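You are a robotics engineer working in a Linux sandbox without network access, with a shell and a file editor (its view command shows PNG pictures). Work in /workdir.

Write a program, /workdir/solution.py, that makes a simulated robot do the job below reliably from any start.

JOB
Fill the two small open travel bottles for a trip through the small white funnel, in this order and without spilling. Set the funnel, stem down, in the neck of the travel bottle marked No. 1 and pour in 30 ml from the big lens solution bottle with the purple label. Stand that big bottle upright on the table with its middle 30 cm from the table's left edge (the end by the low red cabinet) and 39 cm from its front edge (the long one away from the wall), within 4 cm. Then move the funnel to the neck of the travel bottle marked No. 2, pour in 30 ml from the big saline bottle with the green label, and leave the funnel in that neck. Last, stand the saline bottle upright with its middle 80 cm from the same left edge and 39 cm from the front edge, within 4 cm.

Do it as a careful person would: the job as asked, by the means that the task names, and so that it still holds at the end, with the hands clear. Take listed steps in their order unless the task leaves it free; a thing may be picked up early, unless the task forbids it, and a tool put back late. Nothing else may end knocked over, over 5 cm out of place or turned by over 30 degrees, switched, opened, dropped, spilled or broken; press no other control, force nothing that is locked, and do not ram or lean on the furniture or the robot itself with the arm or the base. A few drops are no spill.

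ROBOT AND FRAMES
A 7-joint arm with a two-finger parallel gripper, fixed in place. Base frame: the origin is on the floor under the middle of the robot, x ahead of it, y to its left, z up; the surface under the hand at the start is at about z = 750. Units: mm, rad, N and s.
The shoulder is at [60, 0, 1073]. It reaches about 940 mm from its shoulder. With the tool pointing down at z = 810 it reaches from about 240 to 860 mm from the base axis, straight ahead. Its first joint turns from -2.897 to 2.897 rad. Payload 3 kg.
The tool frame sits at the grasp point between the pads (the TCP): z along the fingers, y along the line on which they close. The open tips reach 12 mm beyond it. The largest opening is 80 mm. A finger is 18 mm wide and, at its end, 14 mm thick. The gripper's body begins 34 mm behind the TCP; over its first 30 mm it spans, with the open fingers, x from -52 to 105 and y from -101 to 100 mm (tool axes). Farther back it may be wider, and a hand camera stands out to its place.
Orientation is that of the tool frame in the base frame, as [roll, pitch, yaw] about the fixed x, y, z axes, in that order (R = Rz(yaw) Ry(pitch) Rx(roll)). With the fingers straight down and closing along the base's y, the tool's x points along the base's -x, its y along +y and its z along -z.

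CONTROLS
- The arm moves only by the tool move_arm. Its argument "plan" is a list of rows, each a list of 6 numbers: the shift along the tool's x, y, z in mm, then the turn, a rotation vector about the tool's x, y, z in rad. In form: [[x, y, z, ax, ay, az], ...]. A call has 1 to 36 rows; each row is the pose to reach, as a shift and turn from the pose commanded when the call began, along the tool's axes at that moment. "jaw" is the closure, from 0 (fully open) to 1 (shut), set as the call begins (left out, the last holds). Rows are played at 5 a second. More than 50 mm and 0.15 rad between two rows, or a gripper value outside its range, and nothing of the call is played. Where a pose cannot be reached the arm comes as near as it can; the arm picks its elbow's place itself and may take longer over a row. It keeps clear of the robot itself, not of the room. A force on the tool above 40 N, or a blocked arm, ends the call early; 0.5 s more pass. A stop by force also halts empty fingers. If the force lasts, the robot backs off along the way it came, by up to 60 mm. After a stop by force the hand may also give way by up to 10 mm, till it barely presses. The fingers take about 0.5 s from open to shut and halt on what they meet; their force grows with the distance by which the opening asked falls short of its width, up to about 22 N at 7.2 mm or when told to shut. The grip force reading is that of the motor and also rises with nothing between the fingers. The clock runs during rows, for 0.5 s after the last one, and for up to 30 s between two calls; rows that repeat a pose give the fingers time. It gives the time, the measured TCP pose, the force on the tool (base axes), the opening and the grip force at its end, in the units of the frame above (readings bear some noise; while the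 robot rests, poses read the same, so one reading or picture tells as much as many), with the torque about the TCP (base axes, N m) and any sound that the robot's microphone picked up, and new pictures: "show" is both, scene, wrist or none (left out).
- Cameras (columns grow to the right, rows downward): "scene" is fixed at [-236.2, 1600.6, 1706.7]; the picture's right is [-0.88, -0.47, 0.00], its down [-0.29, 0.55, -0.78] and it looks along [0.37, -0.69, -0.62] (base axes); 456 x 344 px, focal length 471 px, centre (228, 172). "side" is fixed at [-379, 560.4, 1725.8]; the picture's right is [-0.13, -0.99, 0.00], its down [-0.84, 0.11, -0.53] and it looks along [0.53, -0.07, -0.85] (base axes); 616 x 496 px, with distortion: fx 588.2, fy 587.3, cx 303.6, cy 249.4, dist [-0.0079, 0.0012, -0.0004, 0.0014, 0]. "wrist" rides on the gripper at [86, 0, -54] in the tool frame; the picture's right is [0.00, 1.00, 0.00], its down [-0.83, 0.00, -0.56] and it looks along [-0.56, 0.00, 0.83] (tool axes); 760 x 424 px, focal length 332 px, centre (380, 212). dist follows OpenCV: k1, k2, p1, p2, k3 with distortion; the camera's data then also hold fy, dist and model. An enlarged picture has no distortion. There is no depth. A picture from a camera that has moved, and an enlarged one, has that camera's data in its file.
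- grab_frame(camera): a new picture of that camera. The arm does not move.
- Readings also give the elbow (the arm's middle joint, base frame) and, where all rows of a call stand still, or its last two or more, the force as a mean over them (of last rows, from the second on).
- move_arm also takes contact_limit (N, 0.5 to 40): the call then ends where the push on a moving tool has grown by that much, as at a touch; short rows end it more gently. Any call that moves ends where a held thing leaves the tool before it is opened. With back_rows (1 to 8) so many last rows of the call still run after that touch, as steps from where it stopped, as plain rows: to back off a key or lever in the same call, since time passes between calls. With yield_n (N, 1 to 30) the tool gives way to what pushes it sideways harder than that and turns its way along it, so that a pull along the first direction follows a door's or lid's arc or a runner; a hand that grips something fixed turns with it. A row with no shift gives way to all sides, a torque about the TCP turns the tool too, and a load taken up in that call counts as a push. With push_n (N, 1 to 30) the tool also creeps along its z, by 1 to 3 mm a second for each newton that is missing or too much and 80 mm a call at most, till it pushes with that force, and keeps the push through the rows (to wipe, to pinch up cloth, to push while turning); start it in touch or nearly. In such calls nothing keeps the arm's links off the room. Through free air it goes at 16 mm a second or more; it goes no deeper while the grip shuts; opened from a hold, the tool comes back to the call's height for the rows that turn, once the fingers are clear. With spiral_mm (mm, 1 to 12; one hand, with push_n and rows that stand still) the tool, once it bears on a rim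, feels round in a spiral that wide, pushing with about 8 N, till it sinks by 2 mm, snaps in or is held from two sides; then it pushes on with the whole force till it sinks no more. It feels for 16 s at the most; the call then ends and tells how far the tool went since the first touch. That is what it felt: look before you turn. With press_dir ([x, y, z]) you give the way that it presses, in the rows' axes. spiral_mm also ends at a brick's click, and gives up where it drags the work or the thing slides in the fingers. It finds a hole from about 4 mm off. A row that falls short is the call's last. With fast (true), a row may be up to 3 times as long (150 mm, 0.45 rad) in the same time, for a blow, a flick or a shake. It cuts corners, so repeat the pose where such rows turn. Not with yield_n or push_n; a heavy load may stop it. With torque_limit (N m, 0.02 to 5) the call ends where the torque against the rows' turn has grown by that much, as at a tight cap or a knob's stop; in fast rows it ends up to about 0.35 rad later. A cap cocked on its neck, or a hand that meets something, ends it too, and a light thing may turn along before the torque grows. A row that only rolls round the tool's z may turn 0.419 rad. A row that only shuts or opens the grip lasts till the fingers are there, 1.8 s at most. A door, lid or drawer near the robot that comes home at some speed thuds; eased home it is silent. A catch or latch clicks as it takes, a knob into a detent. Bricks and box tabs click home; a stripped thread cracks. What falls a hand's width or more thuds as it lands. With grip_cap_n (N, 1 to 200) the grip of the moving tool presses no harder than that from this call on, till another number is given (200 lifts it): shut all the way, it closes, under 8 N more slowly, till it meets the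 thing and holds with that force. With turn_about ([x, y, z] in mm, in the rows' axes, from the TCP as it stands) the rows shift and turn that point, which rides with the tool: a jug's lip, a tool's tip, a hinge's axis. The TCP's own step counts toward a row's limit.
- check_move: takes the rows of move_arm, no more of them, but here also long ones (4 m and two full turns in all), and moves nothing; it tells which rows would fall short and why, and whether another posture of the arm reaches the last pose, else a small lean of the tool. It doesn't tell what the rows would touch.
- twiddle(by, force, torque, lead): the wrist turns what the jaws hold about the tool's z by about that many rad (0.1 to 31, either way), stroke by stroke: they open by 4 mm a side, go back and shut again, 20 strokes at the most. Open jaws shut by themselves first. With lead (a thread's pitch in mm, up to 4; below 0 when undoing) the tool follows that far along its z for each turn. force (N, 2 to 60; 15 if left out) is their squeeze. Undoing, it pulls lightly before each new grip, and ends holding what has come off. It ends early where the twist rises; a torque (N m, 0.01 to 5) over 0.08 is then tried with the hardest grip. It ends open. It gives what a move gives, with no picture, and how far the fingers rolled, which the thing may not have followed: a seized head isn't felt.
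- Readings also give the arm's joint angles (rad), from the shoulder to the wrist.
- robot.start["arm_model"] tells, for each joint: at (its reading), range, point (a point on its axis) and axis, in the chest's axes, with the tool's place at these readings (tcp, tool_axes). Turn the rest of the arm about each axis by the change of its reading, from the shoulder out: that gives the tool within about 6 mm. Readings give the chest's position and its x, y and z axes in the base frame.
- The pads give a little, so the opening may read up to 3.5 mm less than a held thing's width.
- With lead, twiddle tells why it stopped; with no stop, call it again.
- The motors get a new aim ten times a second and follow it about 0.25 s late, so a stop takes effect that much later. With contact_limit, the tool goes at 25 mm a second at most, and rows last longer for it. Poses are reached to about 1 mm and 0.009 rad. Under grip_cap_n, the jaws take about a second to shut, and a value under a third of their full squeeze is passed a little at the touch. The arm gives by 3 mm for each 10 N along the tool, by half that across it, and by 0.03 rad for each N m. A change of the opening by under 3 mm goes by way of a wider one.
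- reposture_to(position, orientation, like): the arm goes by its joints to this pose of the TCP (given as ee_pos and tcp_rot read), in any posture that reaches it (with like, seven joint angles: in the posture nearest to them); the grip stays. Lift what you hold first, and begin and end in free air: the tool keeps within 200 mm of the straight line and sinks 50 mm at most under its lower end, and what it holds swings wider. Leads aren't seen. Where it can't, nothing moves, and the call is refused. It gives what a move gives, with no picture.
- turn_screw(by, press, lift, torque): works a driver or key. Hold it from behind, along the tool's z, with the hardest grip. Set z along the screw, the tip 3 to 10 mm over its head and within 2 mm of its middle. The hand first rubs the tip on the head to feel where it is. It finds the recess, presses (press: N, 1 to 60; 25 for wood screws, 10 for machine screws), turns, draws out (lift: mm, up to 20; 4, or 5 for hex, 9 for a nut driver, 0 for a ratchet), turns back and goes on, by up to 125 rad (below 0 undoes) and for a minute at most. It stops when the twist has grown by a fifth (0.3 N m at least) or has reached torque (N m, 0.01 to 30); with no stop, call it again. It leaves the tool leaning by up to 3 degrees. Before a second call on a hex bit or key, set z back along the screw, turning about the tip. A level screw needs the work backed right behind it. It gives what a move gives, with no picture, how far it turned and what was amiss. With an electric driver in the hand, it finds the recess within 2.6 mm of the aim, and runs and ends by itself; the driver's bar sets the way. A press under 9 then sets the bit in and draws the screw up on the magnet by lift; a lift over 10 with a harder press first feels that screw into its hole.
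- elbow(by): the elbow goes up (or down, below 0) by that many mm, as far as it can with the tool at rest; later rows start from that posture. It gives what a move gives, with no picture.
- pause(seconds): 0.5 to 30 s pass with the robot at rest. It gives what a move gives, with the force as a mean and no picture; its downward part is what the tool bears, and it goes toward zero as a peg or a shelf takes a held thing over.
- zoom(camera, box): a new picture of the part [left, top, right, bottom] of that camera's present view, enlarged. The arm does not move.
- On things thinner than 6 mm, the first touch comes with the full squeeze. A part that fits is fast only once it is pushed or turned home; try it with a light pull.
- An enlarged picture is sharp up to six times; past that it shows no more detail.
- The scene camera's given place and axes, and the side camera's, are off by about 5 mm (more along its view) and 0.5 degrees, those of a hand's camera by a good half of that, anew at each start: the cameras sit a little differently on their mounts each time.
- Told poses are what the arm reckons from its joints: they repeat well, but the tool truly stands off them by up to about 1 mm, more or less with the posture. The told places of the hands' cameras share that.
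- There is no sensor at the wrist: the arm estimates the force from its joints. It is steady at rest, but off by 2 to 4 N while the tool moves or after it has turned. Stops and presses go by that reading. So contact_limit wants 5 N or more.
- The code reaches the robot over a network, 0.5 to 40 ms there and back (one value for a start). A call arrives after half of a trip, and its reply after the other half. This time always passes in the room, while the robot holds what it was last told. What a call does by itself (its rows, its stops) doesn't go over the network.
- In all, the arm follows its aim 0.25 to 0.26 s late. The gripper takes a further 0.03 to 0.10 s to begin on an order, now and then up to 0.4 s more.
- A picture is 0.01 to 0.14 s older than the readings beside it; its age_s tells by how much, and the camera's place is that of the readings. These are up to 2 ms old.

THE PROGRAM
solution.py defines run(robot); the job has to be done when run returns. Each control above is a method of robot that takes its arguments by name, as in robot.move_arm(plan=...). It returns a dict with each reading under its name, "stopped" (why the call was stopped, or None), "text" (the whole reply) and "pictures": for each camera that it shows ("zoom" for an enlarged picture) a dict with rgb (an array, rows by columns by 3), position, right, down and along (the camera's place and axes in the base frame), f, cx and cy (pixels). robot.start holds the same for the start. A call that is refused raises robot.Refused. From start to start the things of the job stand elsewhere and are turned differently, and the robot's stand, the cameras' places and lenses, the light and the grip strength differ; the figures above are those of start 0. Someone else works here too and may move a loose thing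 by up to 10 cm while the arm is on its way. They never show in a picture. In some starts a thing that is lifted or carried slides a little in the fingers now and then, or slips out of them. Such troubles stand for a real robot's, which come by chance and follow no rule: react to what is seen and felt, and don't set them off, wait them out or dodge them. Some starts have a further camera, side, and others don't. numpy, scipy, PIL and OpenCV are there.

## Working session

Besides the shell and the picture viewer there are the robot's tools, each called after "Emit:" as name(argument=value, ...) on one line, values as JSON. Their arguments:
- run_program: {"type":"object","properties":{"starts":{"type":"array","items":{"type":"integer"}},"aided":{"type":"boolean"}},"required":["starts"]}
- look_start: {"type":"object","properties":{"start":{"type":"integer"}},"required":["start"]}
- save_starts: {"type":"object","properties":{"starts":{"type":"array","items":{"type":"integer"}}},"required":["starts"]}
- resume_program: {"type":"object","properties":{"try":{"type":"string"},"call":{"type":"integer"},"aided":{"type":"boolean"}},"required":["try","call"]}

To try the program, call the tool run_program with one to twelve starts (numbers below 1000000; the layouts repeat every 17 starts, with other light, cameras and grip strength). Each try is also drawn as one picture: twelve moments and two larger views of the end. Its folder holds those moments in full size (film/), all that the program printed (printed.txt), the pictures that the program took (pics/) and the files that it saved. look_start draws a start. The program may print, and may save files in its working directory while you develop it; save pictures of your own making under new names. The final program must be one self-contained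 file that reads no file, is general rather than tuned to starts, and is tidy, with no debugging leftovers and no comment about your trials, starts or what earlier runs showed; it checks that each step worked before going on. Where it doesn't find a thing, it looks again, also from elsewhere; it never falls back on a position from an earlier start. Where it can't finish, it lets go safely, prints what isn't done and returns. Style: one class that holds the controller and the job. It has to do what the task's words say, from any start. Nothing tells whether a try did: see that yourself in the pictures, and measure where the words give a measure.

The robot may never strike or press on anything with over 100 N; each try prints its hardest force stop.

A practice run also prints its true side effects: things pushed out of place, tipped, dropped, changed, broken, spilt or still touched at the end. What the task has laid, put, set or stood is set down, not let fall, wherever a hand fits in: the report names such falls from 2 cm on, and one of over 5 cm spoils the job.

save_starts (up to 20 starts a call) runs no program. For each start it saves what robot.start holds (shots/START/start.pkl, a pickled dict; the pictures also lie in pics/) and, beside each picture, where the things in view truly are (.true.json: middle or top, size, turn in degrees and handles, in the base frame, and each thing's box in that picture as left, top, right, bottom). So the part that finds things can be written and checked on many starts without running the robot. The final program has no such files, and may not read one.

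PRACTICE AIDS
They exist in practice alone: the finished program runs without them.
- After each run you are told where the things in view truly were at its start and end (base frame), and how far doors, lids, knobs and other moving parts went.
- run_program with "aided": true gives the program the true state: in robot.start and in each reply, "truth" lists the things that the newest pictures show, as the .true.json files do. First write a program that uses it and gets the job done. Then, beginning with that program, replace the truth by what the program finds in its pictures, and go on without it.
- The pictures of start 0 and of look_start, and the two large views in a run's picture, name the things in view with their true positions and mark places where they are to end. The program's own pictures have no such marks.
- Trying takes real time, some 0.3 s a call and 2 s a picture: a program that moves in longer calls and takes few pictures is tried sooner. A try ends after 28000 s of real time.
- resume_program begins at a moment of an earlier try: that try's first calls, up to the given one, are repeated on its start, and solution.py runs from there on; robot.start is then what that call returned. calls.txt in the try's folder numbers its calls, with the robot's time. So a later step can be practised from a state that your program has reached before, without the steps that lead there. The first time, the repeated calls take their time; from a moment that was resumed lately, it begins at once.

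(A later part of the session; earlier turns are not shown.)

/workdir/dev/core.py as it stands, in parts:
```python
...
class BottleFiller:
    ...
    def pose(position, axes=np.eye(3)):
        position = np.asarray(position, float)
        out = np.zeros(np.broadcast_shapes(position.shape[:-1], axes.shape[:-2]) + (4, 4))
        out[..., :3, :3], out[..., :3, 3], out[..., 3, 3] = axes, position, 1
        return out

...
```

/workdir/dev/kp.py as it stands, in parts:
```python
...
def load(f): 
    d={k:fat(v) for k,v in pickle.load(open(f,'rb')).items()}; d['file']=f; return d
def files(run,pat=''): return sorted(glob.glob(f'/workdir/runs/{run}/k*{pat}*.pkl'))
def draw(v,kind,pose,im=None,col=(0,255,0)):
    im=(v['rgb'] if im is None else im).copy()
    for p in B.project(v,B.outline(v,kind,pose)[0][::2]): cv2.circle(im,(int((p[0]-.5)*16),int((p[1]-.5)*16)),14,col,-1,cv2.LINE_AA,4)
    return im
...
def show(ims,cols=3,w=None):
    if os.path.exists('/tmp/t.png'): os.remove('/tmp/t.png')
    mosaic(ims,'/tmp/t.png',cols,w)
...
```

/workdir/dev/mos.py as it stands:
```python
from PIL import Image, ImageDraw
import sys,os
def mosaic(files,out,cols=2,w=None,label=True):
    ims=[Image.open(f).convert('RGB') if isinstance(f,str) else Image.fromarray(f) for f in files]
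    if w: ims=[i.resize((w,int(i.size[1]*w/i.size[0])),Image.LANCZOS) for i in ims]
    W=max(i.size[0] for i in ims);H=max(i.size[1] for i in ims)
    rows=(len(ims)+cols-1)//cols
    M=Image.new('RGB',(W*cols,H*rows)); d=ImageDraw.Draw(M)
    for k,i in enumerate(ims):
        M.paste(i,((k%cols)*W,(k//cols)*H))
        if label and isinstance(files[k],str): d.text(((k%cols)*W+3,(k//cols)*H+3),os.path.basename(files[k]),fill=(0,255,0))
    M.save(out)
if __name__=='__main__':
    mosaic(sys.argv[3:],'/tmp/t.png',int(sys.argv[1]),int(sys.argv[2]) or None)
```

```bash
cd /workdir; for s in 21 26 27 28 29 30 31 32 33 34; do echo == $s; grep -E "ENTER|Error|STOP" runs/020_start$s/log.txt | cut -c1-150 | head -30; done
```

```text
== 21
[50 83s] ENTER True [ -0.2  -0.5 -15. ]
    raise RuntimeError(f"the funnel's stem is beside {bottle}")
RuntimeError: the funnel's stem is beside travel bottle No. 1
[84 136s] ENTER False [ 1.5  0.1 -3.4]
[102 154s] ENTER False [ 2.4  0.1 -3.2]
[118 169s] ENTER False [ 1.3  0.4 -3.8]
[134 184s] ENTER False [ 1.6  0.1 -3.5]
[154 205s] ENTER False [ 1.6  0.1 -3.3]
[170 220s] ENTER False [ 1.  -0.3 -3.3]
[190 240s] ENTER False [ 1.8  0.7 -3. ]
[206 255s] ENTER False [ 1.7  0.5 -3.1]
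[222 270s] ENTER False [ 1.7 -0.2 -3.2]
    raise RuntimeError(f"the funnel's stem does not go into {bottle}")
RuntimeError: the funnel's stem does not go into travel bottle No. 1
[266 344s] ENTER False [ 1.2  0.1 -2.6]
[281 357s] ENTER False [ 0.7  0.1 -1.9]
[296 371s] ENTER False [ 0.3 -0.5 -2.1]
[312 386s] ENTER False [ 1.   0.6 -2.9]
[328 401s] ENTER False [ 0.9  0.5 -3.2]
[346 419s] ENTER False [ 0.9 -0.3 -2.9]
[362 434s] ENTER False [ 0.8  0.2 -2.6]
[377 448s] ENTER False [-0.  -0.2 -2.2]
[392 462s] ENTER False [-0.  -0.1 -2.1]
    raise RuntimeError(f"the funnel's stem does not go into {bottle}")
RuntimeError: the funnel's stem does not go into travel bottle No. 1
[422 510s] ENTER False [ 0.8  0.  -2.1]
[437 524s] ENTER False [ 0.9 -0.  -1.6]
[454 540s] ENTER False [ 0.7  0.1 -1.4]
[469 554s] ENTER False [ 1.5 -0.8 -1.4]
[486 570s] ENTER False [ 0.8  0.1 -1.6]
== 26
[46 75s] ENTER False [-0.5  0.9 -0.9]
[61 89s] ENTER False [ 0.2  0.4 -0.7]
[78 106s] ENTER True [ -0.1   0.3 -15.5]
[96 134s] STOP move_arm stopped in row 13: the held thing left the tool; the commanded pose is now the measured one [1.9, -1.6, -0.2] 0.0
    raise RuntimeError(f"the arm was stopped: {reply['stopped']}")
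RuntimeError: the arm was stopped: stopped in row 13: the held thing left the tool; the commanded pose is now the measured one
[191 370s] STOP move_arm stopped in row 11: the force on the tool changed by as much as was asked; the commanded pose now lies on the row's line, as f
[226 417s] ENTER False [ 1.   0.2 -1. ]
[243 434s] ENTER True [  0.8  -0.1 -15.9]
[307 578s] STOP move_arm stopped in row 12: the force on the tool changed by as much as was asked; the commanded pose now lies on the row's line, as f
== 27
[59 96s] ENTER True [  0.4  -0.5 -15.8]
[160 298s] ENTER True [ -0.7  -0.2 -15.9]
== 28
[55 85s] ENTER True [  0.2   0.4 -15.9]
    raise RuntimeError(f"the funnel's stem is beside {bottle}")
RuntimeError: the funnel's stem is beside travel bottle No. 1
[89 135s] ENTER False [ 0.1  0.3 -3.5]
[105 150s] ENTER False [-0.5  0.1 -4.6]
[121 165s] ENTER False [ 0.2  0.5 -4.2]
[137 180s] ENTER False [ 0.8  1.  -3.6]
[155 197s] ENTER False [-0.   0.5 -3.5]
[171 212s] ENTER False [-0.5  0.2 -3.6]
[189 229s] ENTER False [-0.5  0.  -3.5]
[205 244s] ENTER False [ 0.2  0.1 -3.9]
[223 262s] ENTER False [ 0.7  0.4 -3.9]
    raise RuntimeError(f"the funnel's stem does not go into {bottle}")
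RuntimeError: the funnel's stem does not go into travel bottle No. 1
[259 323s] ENTER False [0.1 0.6 2.5]
[273 335s] ENTER False [-0.   0.2  2.3]
[289 350s] ENTER False [-0.1  0.2  3. ]
[303 362s] ENTER False [0.1 0.4 3.5]
[320 378s] ENTER True [  0.1  -0.8 -16.8]
    raise RuntimeError(f"the {self.held} has slid too far in the fingers")
RuntimeError: the lens solution bottle has slid too far in the fingers
    raise RuntimeError("the funnel is not to be seen in the bottle's neck")
RuntimeError: the funnel is not to be seen in the bottle's neck
[442 667s] STOP move_arm stopped in row 16: the force on the tool changed by as much as was asked; the commanded pose now lies on the row's line, as f
[569 918s] ENTER False [-0.   0.3  2.2]
[583 930s] ENTER False [-0.6 -0.3  2.6]
[600 947s] ENTER True [  0.    0.5 -16.5]
== 29
[60 95s] ENTER False [ 1.8  0.5 -3.2]
[78 114s] ENTER False [ 1.7  1.3 -2.6]
[93 128s] ENTER False [ 0.8 -0.2 -1.7]
[109 143s] ENTER False [ 1.3  0.9 -3. ]
[127 161s] ENTER False [ 1.4  0.1 -3.3]
[143 177s] ENTER False [ 1.7  0.7 -2.4]
[159 192s] ENTER False [ 1.8  1.1 -2.9]
[179 213s] ENTER False [ 2.   0.1 -3.6]
[197 231s] ENTER False [ 2.4  1.1 -3.1]
    raise RuntimeError(f"the funnel's stem does not go into {bottle}")
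RuntimeError: the funnel's stem does not go into travel bottle No. 1
[232 285s] ENTER False [ 1.1  0.6 -3.1]
[247 299s] ENTER False [ 0.8  1.  -2. ]
[264 315s] ENTER False [ 1.3  0.5 -2.3]
[279 329s] ENTER False [ 0.9  0.7 -1.9]
[294 343s] ENTER False [ 1.   0.8 -1.3]
[310 359s] ENTER False [ 1.7  0.4 -2.4]
[325 372s] ENTER False [ 0.9  0.4 -1.8]
[339 385s] ENTER False [-0.3 -0.   3.3]
[356 401s] ENTER False [ 1.8  0.1 -1.6]
    raise RuntimeError(f"the funnel's stem does not go into {bottle}")
RuntimeError: the funnel's stem does not go into travel bottle No. 1
[390 455s] ENTER True [  0.5   0.2 -16.2]
[478 684s] STOP move_arm stopped in row 14: the force on the tool changed by as much as was asked; the commanded pose now lies on the row's line, as f
[517 740s] ENTER True [  0.4  -0.2 -15.9]
[578 885s] STOP move_arm stopped in row 14: the force on the tool changed by as much as was asked; the commanded pose now lies on the row's line, as f
== 30
[54 84s] ENTER False [ 1.   0.6 -2.9]
[70 99s] ENTER False [ 1.1  0.6 -3.3]
[88 116s] ENTER False [ 0.4  0.5 -2.9]
[103 130s] ENTER False [-0.4  0.6 -1.7]
[118 143s] ENTER False [ 0.4  0.6 -0.6]
[133 157s] ENTER False [ 1.2  0.2 -0.4]
[150 173s] ENTER True [ -0.6   0.6 -15.4]
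[279 438s] ENTER True [ -0.1   0.6 -15.2]
    raise RuntimeError(f"the {self.held} has slid too far in the fingers")
RuntimeError: the saline bottle has slid too far in the fingers
[344 582s] STOP move_arm stopped in row 14: the force on the tool changed by as much as was asked; the commanded pose now lies on the row's line, as f
[397 688s] STOP move_arm stopped in row 16: the force on the tool changed by as much as was asked; the commanded pose now lies on the row's line, as f
== 31
[77 124s] ENTER True [  0.3  -0.  -15.9]
[192 364s] ENTER True [  0.1  -0.5 -16.1]
    raise RuntimeError(f"the level in the {self.held} is not seen")
RuntimeError: the level in the saline bottle is not seen
[221 414s] STOP move_arm stopped in row 16: the force on the tool changed by as much as was asked; the commanded pose now lies on the row's line, as f
    raise RuntimeError(f"the {self.held} has slid too far in the fingers")
RuntimeError: the saline bottle has slid too far in the fingers
[314 625s] STOP move_arm stopped in row 15: the force on the tool changed by as much as was asked; the commanded pose now lies on the row's line, as f
    raise RuntimeError(f"the {self.held} is not seen in the fingers")
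RuntimeError: the saline bottle is not seen in the fingers
    raise RuntimeError(f"there is no free way to {what}")
RuntimeError: there is no free way to grasp the saline bottle
    raise RuntimeError(f"there is no free way to {what}")
RuntimeError: there is no free way to grasp the saline bottle
    raise RuntimeError(f"the {name} is not where it was")
RuntimeError: the saline bottle is not where it was
    raise RuntimeError(f"the {name} is not where it was")
RuntimeError: the saline bottle is not where it was
    raise RuntimeError(f"there is no free way to {what}")
RuntimeError: there is no free way to grasp the saline bottle
    raise RuntimeError(f"there is no free way to {what}")
RuntimeError: there is no free way to grasp the saline bottle
    raise RuntimeError(f"the {name} is not where it was")
RuntimeError: the saline bottle is not where it was
    raise RuntimeError(f"there is no free way to {what}")
RuntimeError: there is no free way to grasp the saline bottle
    raise RuntimeError(f"the {name} is not where it was")
RuntimeError: the saline bottle is not where it was
    raise RuntimeError(f"there is no free way to {what}")
RuntimeError: there is no free way to grasp the saline bottle
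== 32
[53 81s] ENTER False [ 0.2 -0.7 -2.3]
[71 98s] ENTER False [ 0.5 -0.6 -2.7]
[89 116s] ENTER False [ 0.3 -0.4 -2.9]
[104 129s] ENTER False [ 0.9 -0.4 -2.2]
[126 152s] ENTER False [ 0.5 -0.3 -3. ]
[141 166s] ENTER False [ 1.1 -0.5 -1.8]
[157 181s] ENTER False [ 0.7 -1.  -2.6]
[172 194s] ENTER False [ 0.3 -1.1 -2.1]
[190 212s] ENTER False [ 1.6 -0.2 -2.9]
    raise RuntimeError(f"the funnel's stem does not go into {bottle}")
RuntimeError: the funnel's stem does not go into travel bottle No. 1
[223 263s] ENTER False [ 0.6 -0.6 -2.9]
[239 277s] ENTER False [ 0.9 -0.5 -2.7]
[255 292s] ENTER False [ 0.5 -0.2 -3.2]
[271 307s] ENTER False [ 0.3 -0.2 -3.3]
[287 322s] ENTER False [ 0.3 -1.1 -3.3]
[303 337s] ENTER False [ 1.1 -0.8 -3.1]
[319 352s] ENTER False [ 0.6 -1.3 -3.4]
[335 367s] ENTER False [ 1.  -0.1 -2.9]
[353 384s] ENTER False [ 0.6 -0.8 -3.3]
    raise RuntimeError(f"the funnel's stem does not go into {bottle}")
RuntimeError: the funnel's stem does not go into travel bottle No. 1
[395 445s] ENTER True [ -0.4  -0.  -16.4]
[525 711s] ENTER False [ 0.2 -0.2 -1.9]
[542 727s] ENTER False [ 0.4 -0.6 -2.2]
[558 742s] ENTER False [ 1.  -1.  -2.7]
[575 758s] ENTER False [ 0.2 -0.6 -2.2]
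[590 772s] ENTER False [ 0.3 -0.9 -1.7]
[609 791s] ENTER False [ 0.3 -0.9 -1.9]
[625 806s] ENTER False [ 1.5 -1.5 -2.8]
== 33
[43 64s] ENTER False [ 0.3  0.4 -2. ]
[60 80s] ENTER False [ 0.2 -0.4 -1.8]
[76 95s] ENTER False [ 1.1  0.3 -2.5]
[94 113s] ENTER False [ 0.8 -0.2 -2.5]
[109 126s] ENTER False [ 0.  -0.1 -1.1]
[124 140s] ENTER False [ 0.2  0.1 -1.7]
[139 154s] ENTER False [ 0.5  0.6 -2. ]
[154 167s] ENTER False [ 0.2  0.  -1.5]
[172 184s] ENTER False [ 0.5  0.7 -2.6]
    raise RuntimeError(f"the funnel's stem does not go into {bottle}")
RuntimeError: the funnel's stem does not go into travel bottle No. 1
[205 239s] ENTER False [ 0.1  0.1 -2.7]
[220 252s] ENTER False [ 0.6  0.4 -2.2]
[237 268s] ENTER False [-0.3  0.1 -2.3]
[254 284s] ENTER False [-0.3  0.1 -2. ]
[269 297s] ENTER False [-0.4  0.4 -1.9]
[286 313s] ENTER False [-0.5 -0.1 -2.3]
[302 328s] ENTER False [ 0.2 -0.3 -2.9]
[319 344s] ENTER False [ 0.5  0.1 -2.2]
[336 360s] ENTER False [ 0.6  0.2 -2. ]
    raise RuntimeError(f"the funnel's stem does not go into {bottle}")
RuntimeError: the funnel's stem does not go into travel bottle No. 1
[373 425s] ENTER False [ 0.8 -0.1 -3.1]
[394 446s] ENTER False [ 0.3  0.  -2.1]
[410 461s] ENTER False [ 1.   0.4 -2.9]
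[428 478s] ENTER False [ 0.4  0.4 -2.6]
[443 492s] ENTER False [ 0.   0.4 -2.1]
[459 507s] ENTER False [ 0.8  0.6 -2.6]
[478 526s] ENTER False [-0.6 -0.2 -2.2]
[495 542s] ENTER False [ 0.1 -0.1 -2.2]
== 34
[59 96s] ENTER False [ 0.8  1.1 -4.1]
[75 111s] ENTER False [ 1.4  1.5 -4.3]
[91 126s] ENTER False [ 1.7  1.4 -3.5]
[109 143s] ENTER False [ 1.2  0.7 -4. ]
[125 158s] ENTER False [ 1.8  1.2 -3.5]
[143 176s] ENTER False [ 1.3  1.4 -3.6]
[159 191s] ENTER False [ 0.7  1.5 -3.7]
[175 206s] ENTER False [ 0.9  0.8 -3.9]
[191 220s] ENTER False [ 1.7  1.5 -3.7]
    raise RuntimeError(f"the funnel's stem does not go into {bottle}")
RuntimeError: the funnel's stem does not go into travel bottle No. 1
[226 274s] ENTER False [ 1.7  1.7 -4.1]
[242 288s] ENTER False [ 1.8  1.5 -3.9]
[258 303s] ENTER False [ 0.7  1.2 -3.8]
[274 318s] ENTER False [ 1.5  1.3 -4.4]
[294 338s] ENTER False [ 1.2  1.3 -4. ]
    raise RuntimeError(f"the {name} is not where it was")
RuntimeError: the travel bottle No. 1 is not where it was
[333 405s] ENTER False [ 0.4  0.6 -2.8]
[349 420s] ENTER False [ 0.1  0.9 -3.3]
[367 437s] ENTER False [ 0.6  1.  -3.2]
[384 453s] ENTER False [ 0.2  0.9 -2.2]
[400 468s] ENTER False [ 0.3  1.  -2.9]
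[417 484s] ENTER False [ 0.3  0.1 -2.3]
[433 499s] ENTER False [ 0.1  0.9 -3.2]
[448 512s] ENTER False [ 0.1  0.4 -2. ]
[466 530s] ENTER False [ 0.2  0.4 -2.5]
    raise RuntimeError(f"the funnel's stem does not go into {bottle}")
RuntimeError: the funnel's stem does not go into travel bottle No. 1
[500 580s] ENTER False [ 1.2  0.9 -3.6]
```

```bash
cd /workdir; grep -vE "^\[[0-9]+ [0-9]+s\] (best|digit|purple|reposture)" runs/020_start29/log.txt | sed -n 8,62p | cut -c1-190; echo; sed -n '/def see_mouth/,/def put_funnel/p' runs/017_start1/solution.py | head -80
```

```text
[11 19s] fit funnel 5 q 0.81 moved [ 0.2 -0.4  0. ] tilt 0.0 | err [ 0.1  0.  -1. ] 0
[11 19s] fit small 5 q 0.50 moved [-0.2 -1.9  0. ] tilt 0.0 | err [ 0.7 -0.5 -1. ] 0
[11 19s] fit small 5 q 0.54 moved [-1.  -0.1  0. ] tilt 0.0 | err [ 0.9 -0.7 -1. ] 0
[17 37s] fit small 1 q 0.60 moved [0.3 0.2 0. ] tilt 0.0 | err [ 1.  -0.2 -1. ] 0
[18 37s] fit small 1 q 0.52 moved [0.1 1.1 0. ] tilt 0.0 | err [ 1.   0.4 -1. ] 0
[20 41s] fit small 1 q 0.55 moved [ 0.3 -0.2  0. ] tilt 0.0 | err [ 1.1 -0.7 -1. ] 0
[21 41s] fit small 1 q 0.54 moved [-0.2  0.3  0. ] tilt 0.0 | err [ 0.8 -0.4 -1. ] 0
[25 49s] fit small 1 q 0.53 moved [-0.2 -0.8  0. ] tilt 0.0 | err [ 0.5 -1.3 -1. ] 0
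[26 49s] fit small 1 q 0.52 moved [0. 0. 0.] tilt 0.0 | err [ 0.9 -0.7 -1. ] 0
[30 58s] fit small 1 q 0.45 moved [-0.4 -0.9  0. ] tilt 0.0 | err [ 0.4 -1.3 -1. ] 0
[31 58s] fit small 1 q 0.44 moved [-0.7 -0.1  0. ] tilt 0.0 | err [ 0.2 -0.8 -1. ] 0
[31 58s] FOUND True {'funnl': [556.0, 144.0, 4.0], 'cupp': [556.0, 144.0, 0.0], 'lense': [380.0, 257.0, 0.0], 'salie': [806.0, 201.0, 0.0], 'trav1': [556.0, 267.0, 0.0], 'trav2': [642.0, 264
[35 64s] fit funnel 1 q 0.84 moved [ 4.5 -2.2  2. ] tilt 4.9 | err [ 2.4 -1.1  1. ] 0
[37 66s] fit funnel 1 q 0.76 moved [ 1.1 -0.8 -0.9] tilt 0.5 | err [ 1.2 -0.9 -0.1] 0
[39 71s] grip 0 49.6 7.2 at [411.3  99.3 805.8] [-3.8, 1.2, 3.4]
[40 73s] grip 0 47.4 31.9 at [411.3  99.3 805.8] [-3.8, 1.4, 3.4]
[42 76s] held funnel q 50 49 53 53 53 53 grip [-4.4 -0.4 53.2] swing 1.2 d 4.8 tilt 0.8 | err [-1.6  0.8 -2. ] 1
[46 82s] fit small 1 q 0.45 moved [-0.3 -0.1  0. ] tilt 0.0 | err [ 0.6 -0.9 -1. ] 0
[49 83s] held funnel q 51 51 51 51 52 45 grip [-5.3  0.2 53.6] swing 1.5 d 1.1 tilt 1.4 | err [-2.8  1.7 -2.7] 0
[52 86s] held funnel q 52 44 44 52 51 45 grip [-5.3 -0.  53.5] swing 1.5 d 0.2 tilt 1.7 | err [-2.2  2.  -1.9] 0
[54 88s] held funnel q 52 52 51 51 52 45 grip [-5.3  0.1 53.5] swing 1.5 d 0.1 tilt 1.3 | err [-1.9  1.5 -2.2] 1
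[54 88s] fit mouth 2 q 0.74 moved [ 0.6 -0.3  1.2] tilt 0.0 | err [ 1.2 -1.2  0.2] 0
[56 89s] held funnel q 57 57 40 57 41 57 grip [-5.1  0.  53.6] swing 1.3 d 0.2 tilt 0.2 | err [-2.3  1.9 -1.9] 2
[58 92s] held funnel q 64 64 64 63 62 64 grip [-5.4  0.1 53.7] swing 1.4 d 0.2 tilt 0.1 | err [-2.1  1.7 -2.4] 2
[60 95s] ENTER False [ 1.8  0.5 -3.2]
[62 97s] fit small 1 q 0.39 moved [0.6 0.3 0. ] tilt 0.0 | err [ 1.2 -0.6 -1. ] 0
[65 99s] held funnel q 64 64 64 64 64 46 grip [-4.5 -0.3 53.4] swing 1.0 d 0.9 tilt 0.7 | err [-1.4  1.6 -2.1] 2
[68 101s] held funnel q 51 51 51 51 51 45 grip [-5.5  0.4 53.7] swing 1.4 d 1.3 tilt 0.2 | err [-2.5  2.  -2.2] 2
[70 103s] held funnel q 56 56 56 56 56 45 grip [-4.9 -0.2 53.5] swing 1.1 d 0.8 tilt 0.5 | err [-1.6  1.  -2.5] 2
[70 103s] fit mouth 2 q 0.69 moved [ 0.1 -0.   0.8] tilt 0.0 | err [ 1.3 -0.6 -0.2] 0
[72 105s] held funnel q 55 55 55 55 40 54 grip [-5.2  0.2 53.6] swing 1.2 d 0.5 tilt 0.4 | err [-2.4  1.9 -2.5] 2
[74 108s] held funnel q 64 64 64 64 64 63 grip [-5.3  0.2 53.7] swing 1.3 d 0.5 tilt 0.4 | err [-2.   1.9 -2.2] 2
[76 110s] held funnel q 64 64 64 64 39 40 grip [-5.2  0.2 53.7] swing 1.3 d 0.5 tilt 0.4 | err [-1.8  1.5 -2.2] 2
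[78 114s] ENTER False [ 1.7  1.3 -2.6]
[80 116s] fit small 1 q 0.40 moved [-0.1  0.4  0. ] tilt 0.0 | err [ 0.1 -1.2 -1. ] 0
[83 117s] held funnel q 58 58 58 58 58 45 grip [-4.9 -0.5 53.6] swing 1.1 d 0.4 tilt 0.6 | err [-1.6  1.2 -2.1] 1
[86 120s] held funnel q 53 53 48 53 53 45 grip [-5.4  0.3 53.7] swing 1.3 d 0.9 tilt 0.6 | err [-2.   1.8 -2.6] 2
[88 122s] held funnel q 54 54 54 54 54 45 grip [-5.4  0.3 53.7] swing 1.3 d 0.0 tilt 0.5 | err [-2.4  2.1 -2.8] 2
[88 122s] fit mouth 2 q 0.62 moved [0.7 0.4 0.1] tilt 0.0 | err [ 0.8 -0.8 -0.9] 0
[90 123s] held funnel q 57 57 57 57 44 57 grip [-4.9 -0.  53.6] swing 1.0 d 0.6 tilt 0.5 | err [-2.1  1.7 -2.3] 2
[92 126s] held funnel q 63 63 62 62 32 38 grip [-5.2  0.2 53.7] swing 1.2 d 0.2 tilt 0.2 | err [-2.8  2.2 -2.5] 2
[93 128s] ENTER False [ 0.8 -0.2 -1.7]
[95 130s] fit small 1 q 0.41 moved [0.2 0.4 0. ] tilt 0.0 | err [ 0.3 -0.8 -1. ] 0
[98 131s] held funnel q 58 58 58 58 58 45 grip [-5.  -0.6 53.6] swing 1.1 d 1.0 tilt 1.1 | err [-1.8  1.3 -2.5] 2
[101 134s] held funnel q 51 51 53 52 53 44 grip [-5.5  0.3 53.7] swing 1.3 d 1.1 tilt 0.1 | err [-2.6  1.9 -2.3] 2
[103 135s] held funnel q 53 53 54 53 53 45 grip [-5.4  0.2 53.7] swing 1.3 d 0.2 tilt 0.3 | err [-2.   1.6 -2.8] 2
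[103 135s] fit mouth 2 q 0.72 moved [ 0.4 -0.2  0.9] tilt 0.0 | err [ 0.7 -1.  -0. ] 0
[105 137s] held funnel q 57 57 57 57 42 57 grip [-4.7 -0.2 53.5] swing 0.9 d 0.8 tilt 0.7 | err [-1.5  1.1 -2.4] 2
[107 140s] held funnel q 64 64 64 64 42 40 grip [-5.1  0.2 53.7] swing 1.1 d 0.3 tilt 0.3 | err [-1.9  1.7 -2.8] 2
[109 143s] ENTER False [ 1.3  0.9 -3. ]
[111 145s] fit small 1 q 0.40 moved [-0.  -0.2  0. ] tilt 0.0 | err [ 0.3 -1.  -1. ] 0
[114 147s] held funnel q 64 64 58 64 64 45 grip [-5.2 -0.7 53.7] swing 1.2 d 0.9 tilt 1.1 | err [-2.2  1.4 -3.1] 2
[117 149s] held funnel q 51 53 53 44 53 44 grip [-5.6  0.4 53.8] swing 1.4 d 1.1 tilt 0.2 | err [-2.   2.  -2.4] 2
[119 151s] held funnel q 56 55 55 55 55 45 grip [-5.2  0.2 53.7] swing 1.1 d 0.5 tilt 0.3 | err [-1.7  2.1 -2.4] 2
[119 151s] fit mouth 2 q 0.70 moved [ 0.8 -0.2  1.2] tilt 0.0 | err [ 1.  -1.1  0.2] 0

    def see_mouth(self, bottle):
        """Measures a travel bottle's mouth and the stem in the fingers, from over it and from both sides."""
        hover, views, grips = self.tool, [], []
        self.confirm(bottle, self.close_up(self.places[bottle] + 55 * UP, 55))
        mouth = self.places[bottle] + self.SMALL_HEIGHT * UP
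        for side in (-1, 1, 0):
            self.move(self.shifted(hover, 35 * side * hover[:3, 1]), speed=100)
            if side:
                views.append(self.close_up(mouth, 22))
            self.see_held()
            grips.append(self.in_hand)
        tips = np.array(grips)[:, :3, 3]
        if np.linalg.norm(tips[-1] - np.median(tips, 0)) < 2:
            self.in_hand = grips[np.linalg.norm(tips - np.median(tips, 0), axis=1).argmin()]
        mouth, quality = self.fit(views, "mouth", self.pose(mouth), 2, (X, Y, UP))
        if quality < 0.5:
            raise RuntimeError(f"the mouth of {bottle} is not seen")
        return mouth[:3, 3]

    def stem_tip(self):
        """Where the stem's tip is now; None if the funnel has slid in the fingers."""
        grip = self.in_hand
        seen = self.see_held()[0][:3, 3]
        self.in_hand = grip
        tip = (self.tool @ grip)[:3, 3]
        return tip if np.linalg.norm(seen - tip) < 2.5 else None

    def enter_mouth(self, mouth):
        """Lines the stem up just over the mouth and tries it; tells whether it went in."""
        funnel = self.tool @ self.in_hand
        lean = np.cross(funnel[:3, 2], UP)
        axes = self.turn(self.unit(lean), np.arcsin(np.linalg.norm(lean))) @ funnel[:3, :3]
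        self.move(self.pose(mouth + 12 * UP, axes) @ np.linalg.inv(self.in_hand), speed=60)
        for count in range(5):
            tip = self.stem_tip()
            if tip is None:
                return False
            miss = mouth + 3 * UP - tip
            if count == 4 or (np.linalg.norm(miss[:2]) < 0.5 and abs(miss[2]) < 1.5):
                break
            self.nudge(miss * (1, 1, 0) + max(0, miss[2] + 8) * UP, min(miss[2], -8) * UP)
        for step, depth in ((miss[2] - 7, 2.3), (-4, 5.5), (-8, 13)):
            self.nudge(step * UP)
            if (self.tool @ self.in_hand)[2, 3] > mouth[2] - depth:
                return False
        return True

    def put_funnel(self, bottle):
```

```bash
cd /workdir/dev; ./py <<'E'
from kp import *
fs=files('020_start29','fit_funnel')
ims=[]
for f in [fs[i] for i in (1,2,3,5,6,7)]:
    d=load(f); print(f,d['n'],d['q'])
    t=[t for t in d['truth'] if t['name'].startswith('small funnel')][0]; print({k:v for k,v in t.items() if k!='box'})
    ims.append(draw(d['view'],'funnel',d['after']))
show(ims,3,600)
E
```

```text
/workdir/runs/020_start29/k011_fit_funnel.pkl 37 0.7580340663518976
{'name': 'small funnel', 'centre': [410.0, 100.0, 782.0], 'size': [51.0, 51.0, 56.0], 'yaw': -90.0, 'tilt': 0, 'foot_top_z': [754.0, 810.0]}
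/workdir/runs/020_start29/k012_fit_funnel.pkl 42 0.5333936958677239
{'name': 'small funnel', 'centre': [409.0, 100.0, 843.0], 'size': [51.0, 51.0, 56.0], 'yaw': -90.0, 'tilt': 1, 'foot_top_z': [814.0, 872.0]}
/workdir/runs/020_start29/k014_fit_funnel.pkl 49 0.5174189624766814
{'name': 'small funnel', 'centre': [557.0, 127.0, 887.0], 'size': [51.0, 51.0, 56.0], 'yaw': -105.0, 'tilt': 0, 'foot_top_z': [858.0, 915.0]}
/workdir/runs/020_start29/k016_fit_funnel.pkl 54 0.5172534360757594
{'name': 'small funnel', 'centre': [532.0, 102.0, 887.0], 'size': [51.0, 51.0, 56.0], 'yaw': -105.0, 'tilt': 1, 'foot_top_z': [859.0, 916.0]}
/workdir/runs/020_start29/k017_fit_funnel.pkl 56 0.5740677177887826
{'name': 'small funnel', 'centre': [535.0, 98.0, 872.0], 'size': [51.0, 51.0, 56.0], 'yaw': -105.0, 'tilt': 2, 'foot_top_z': [843.0, 902.0]}
/workdir/runs/020_start29/k018_fit_funnel.pkl 58 0.6399907169937723
{'name': 'small funnel', 'centre': [535.0, 98.0, 863.0], 'size': [51.0, 51.0, 56.0], 'yaw': -105.0, 'tilt': 2, 'foot_top_z': [834.0, 892.0]}
```

View /tmp/t.png

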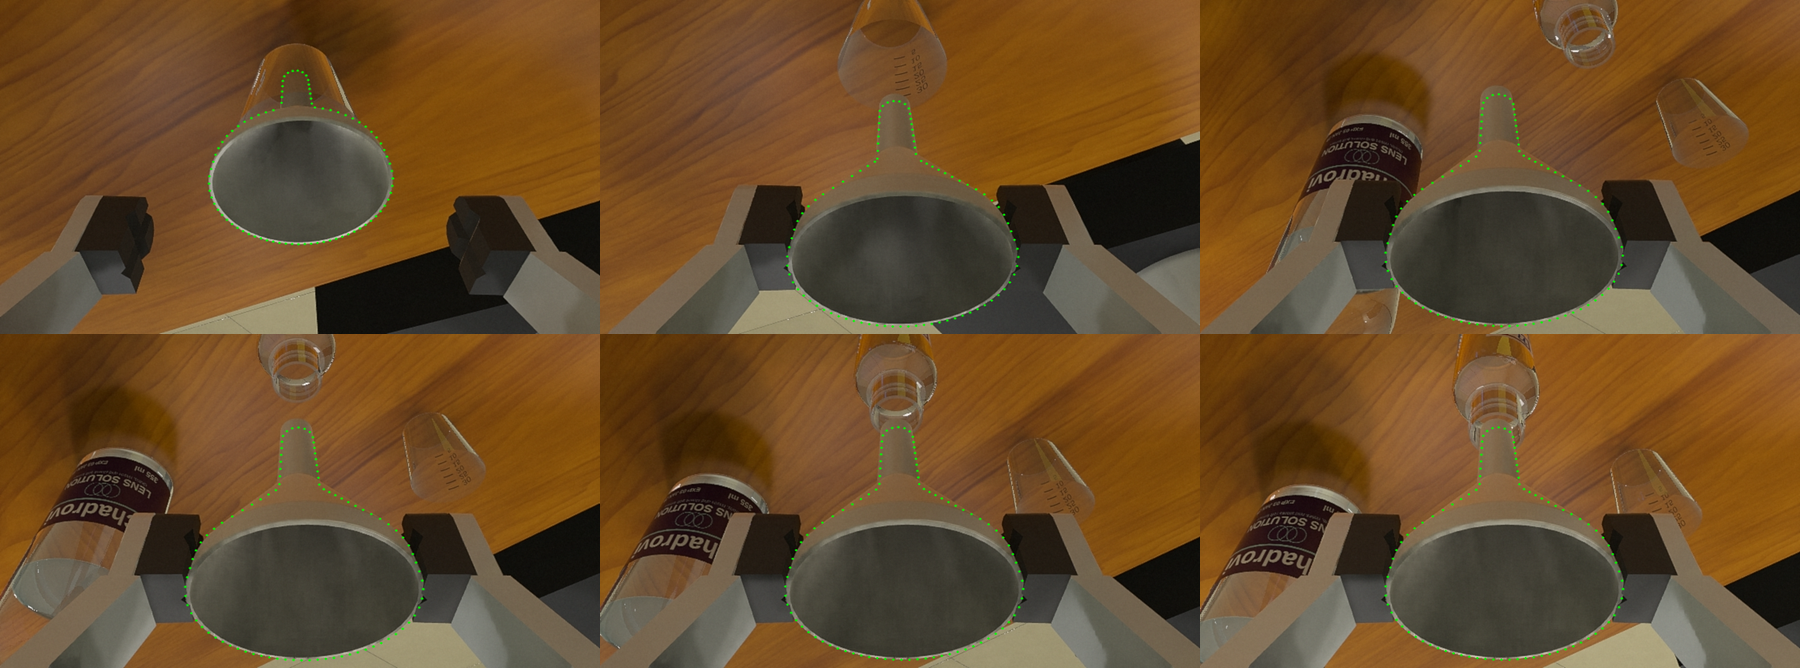

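```bash
cd /workdir/dev; ./py <<'E'
from kp import *
fs=files('020_start29','fit_funnel')
d=load(fs[3]); v=d['view']
print(v['rgb'].shape, v['f'], d['tool'], np.linalg.inv(d['tool'])@d['after'])
h=np.linalg.inv(d['tool'])@d['after']
nom=d['tool']@B.pose((-1.0,0,52),h[:3,:3])
def big(v,k=3):
    w=dict(v); w['rgb']=cv2.resize(v['rgb'],None,fx=k,fy=k,interpolation=cv2.INTER_CUBIC); w['f']=v['f']*k; w['cx']=v['cx']*k; w['cy']=v['cy']*k; return w
w=big(v)
im=draw(w,'funnel',d['after']); im=draw(w,'funnel',nom,im,(255,0,255))
bl=cv2.resize(np.clip(v['blue']*200,0,255).astype(np.uint8),None,fx=3,fy=3)
bl=np.dstack([bl]*3)
show([im[280:,650:1680],bl[280:,650:1680]],2,1000)
E
```

```text
(424, 760, 3) 528.5 [[  0.71  -0.71   0.   557.37]
 [ -0.71  -0.71  -0.   125.49]
 [  0.    -0.    -1.   909.88]
 [  0.     0.     0.     1.  ]] [[ 0.87 -0.5   0.03 -5.28]
 [-0.5  -0.87 -0.01  0.17]
 [ 0.03 -0.01 -1.   53.59]
 [ 0.    0.    0.    1.  ]]
```

View /tmp/t.png

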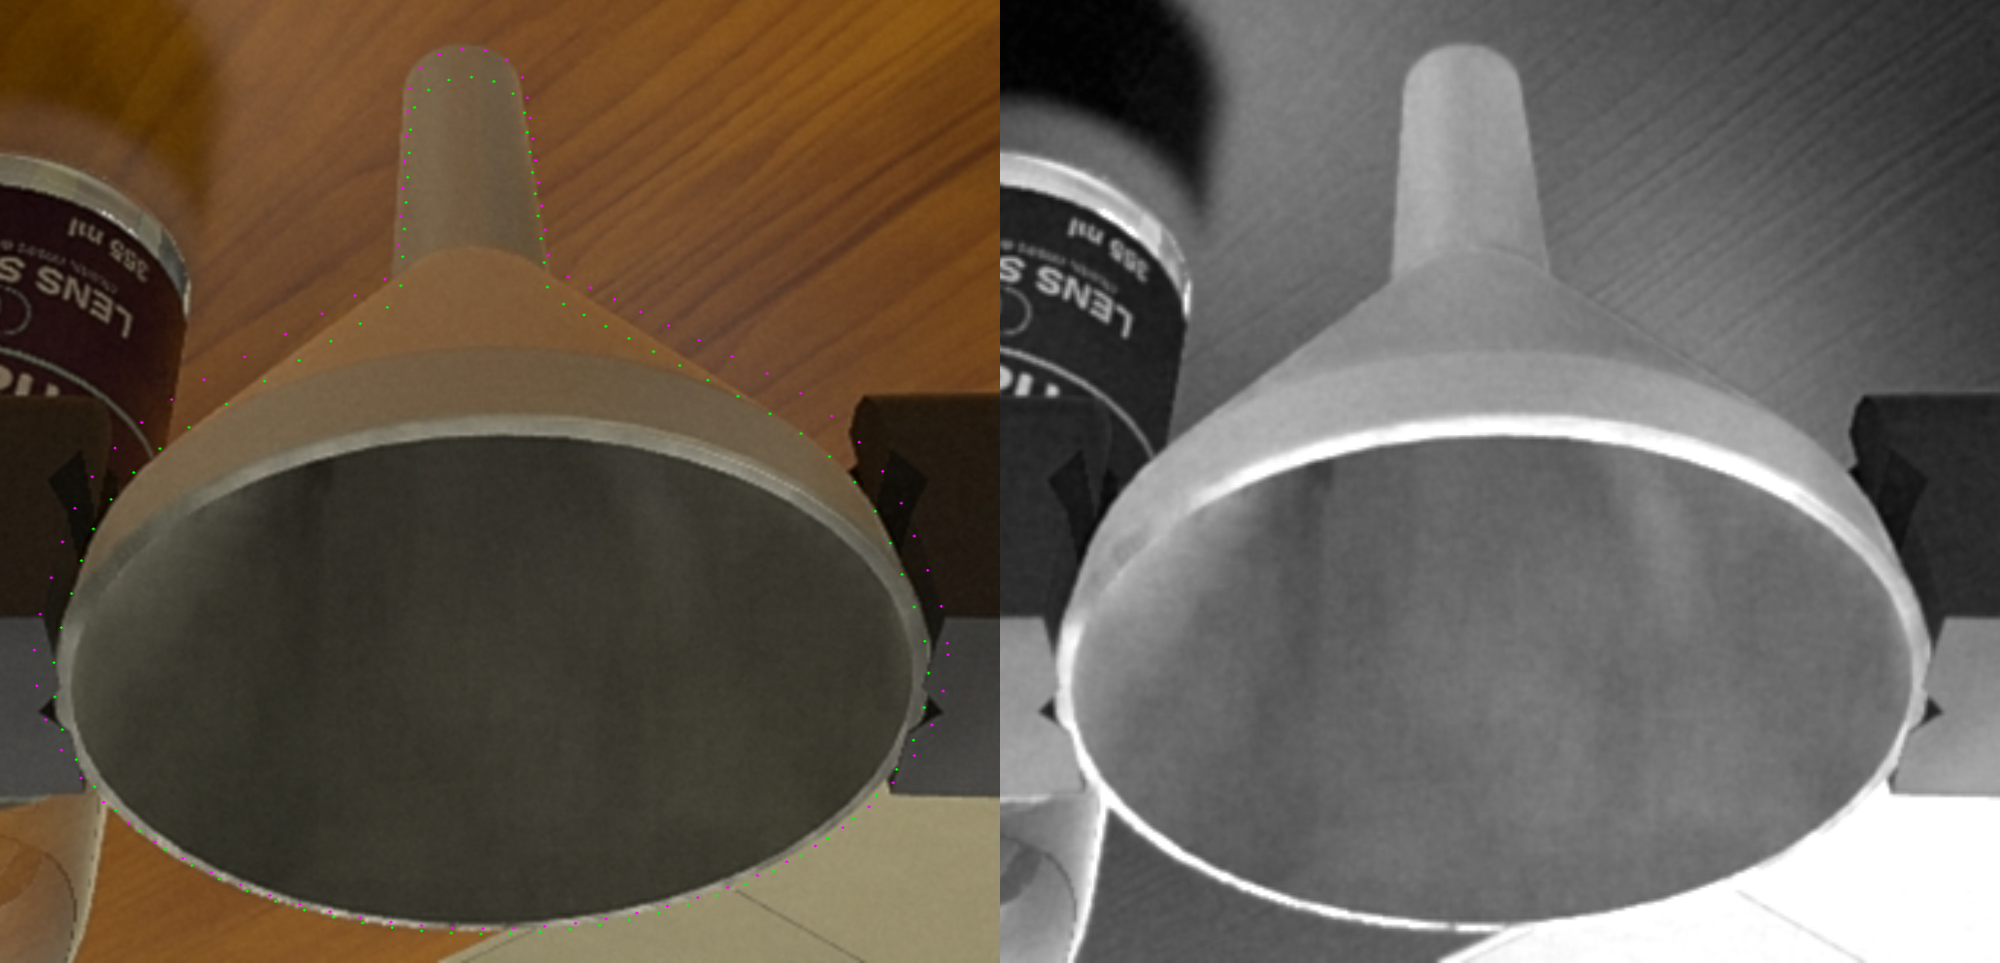

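```bash
cd /workdir/dev; cat t_held.py; ./py <<'E'
from kp import *
ims=[]
for run in ['020_start21','020_start26','020_start27','020_start28','020_start30','020_start31','020_start32','020_start33','020_start34','017_start1','017_start3','017_start23']:
    fs=files(run,'fit_funnel')
    c=0
    for f in fs:
        d=pickle.load(open(f,'rb'))
        if d['held']=='funnel':
            c+=1
            if c==4: break
    d=load(f); h=np.linalg.inv(d['tool'])@d['after']
    print(run,f[-20:],d['n'],'%.2f'%d['q'],h[:3,3],'swing %.1f'%np.degrees(h[0,2]),d['view']['f'])
    ims.append(draw(d['view'],'funnel',d['after'])[60:,180:580])
show(ims,4,480)
E
```

```text
from kp import *
import time
def cam(v): return B.camera_pose(v)
def dataset(runs,kind,step=1):
    out=[]
    for run in runs:
        by={}
        for f in files(run,'fit_'+kind):
            d=pickle.load(open(f,'rb'))
            if not d['held'] or B.KINDS[d['held']]!=kind: continue
            t=[t for t in d['truth'] if t['name']==('small funnel' if kind=='funnel' else d['held'])]
            if not t: continue
            e=np.linalg.norm(B.apply(d['after'],(78.5 if kind=='big' else 28)*UP)-t[0]['centre']); a=abs(np.degrees(np.arccos(min(1,d['after'][2,2])))-t[0]['tilt'])
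            if e<2.6 and a<1.3 and (d['n'] not in by or d['q']>by[d['n']][0]): by[d['n']]=(d['q'],f)
        for n in sorted(by)[::step]:
            d=load(by[n][1]); T=np.linalg.inv(d['tool']); v=d['view']
            v=dict(v,position=B.apply(T,v['position']),**{k:T[:3,:3]@v[k] for k in('right','down','along')})
            out.append((run,n,v,T@d['after']))
    return out
def trial(D,est,slide,swing,seed=0):
    rng=np.random.default_rng(seed); E=[]; t=time.time()
    for run,n,v,H in D:
        P=B.pose(np.array([rng.uniform(0,slide),0,rng.uniform(-slide,slide)/3]),B.turn(Y,rng.uniform(-swing,swing)))@H
        o,q=est(v,P); E.append((q,np.degrees(B.span(o,H)[1]),np.linalg.norm(B.apply(o,157*UP)-B.apply(H,157*UP)),n))
    E=np.array(E); bad=(E[:,1]>2)|(E[:,2]>2)
    print('slide',slide,'swing',swing,'n',len(E),'bad',bad.sum(),'good q min',np.sort(E[~bad,0])[:3],'rms %.2f %.2f'%tuple(np.sqrt((E[~bad,1:3]**2).mean(0))),'t %.2f'%((time.time()-t)/len(E)),[(D[i][0][3:],*E[i].round(2).tolist()) for i in np.flatnonzero(bad)[:4]])
RUNS=['015_start%d'%s for s in (2,3,5,11,13)]+['017_start%d'%s for s in (1,3,21,23,24,25)]
020_start21 /k010_fit_funnel.pkl 41 0.73 [-0.99  0.29 52.49] swing -0.4 542.8
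020_start26 /k012_fit_funnel.pkl 41 0.74 [-2.21 -0.44 53.7 ] swing -0.4 551.3
020_start27 /k015_fit_funnel.pkl 48 0.59 [-1.52  4.14 52.55] swing -0.1 522.6
020_start28 /k014_fit_funnel.pkl 44 0.68 [ 0.07  0.04 52.86] swing -0.5 514.9
020_start30 /k014_fit_funnel.pkl 42 0.75 [-4.85  0.5  55.37] swing 1.3 530.5
020_start31 /k027_fit_funnel.pkl 70 0.76 [-1.14  0.16 52.52] swing -0.3 532.5
020_start32 /k014_fit_funnel.pkl 48 0.81 [-5.67  0.48 55.64] swing 2.4 536.6
020_start33 /k012_fit_funnel.pkl 38 0.63 [-3.2   0.52 54.35] swing 1.3 532.5
020_start34 /k016_fit_funnel.pkl 53 0.50 [-7.73  0.3  55.51] swing 3.1 564.6
017_start1 /k016_fit_funnel.pkl 44 0.59 [-1.67  0.52 55.29] swing -1.5 514.9
017_start3 /k011_fit_funnel.pkl 29 0.47 [-1.39  0.68 54.88] swing -1.6 524.6
017_start23 /k015_fit_funnel.pkl 41 0.69 [-0.23  1.14 52.29] swing -0.5 496.8
```

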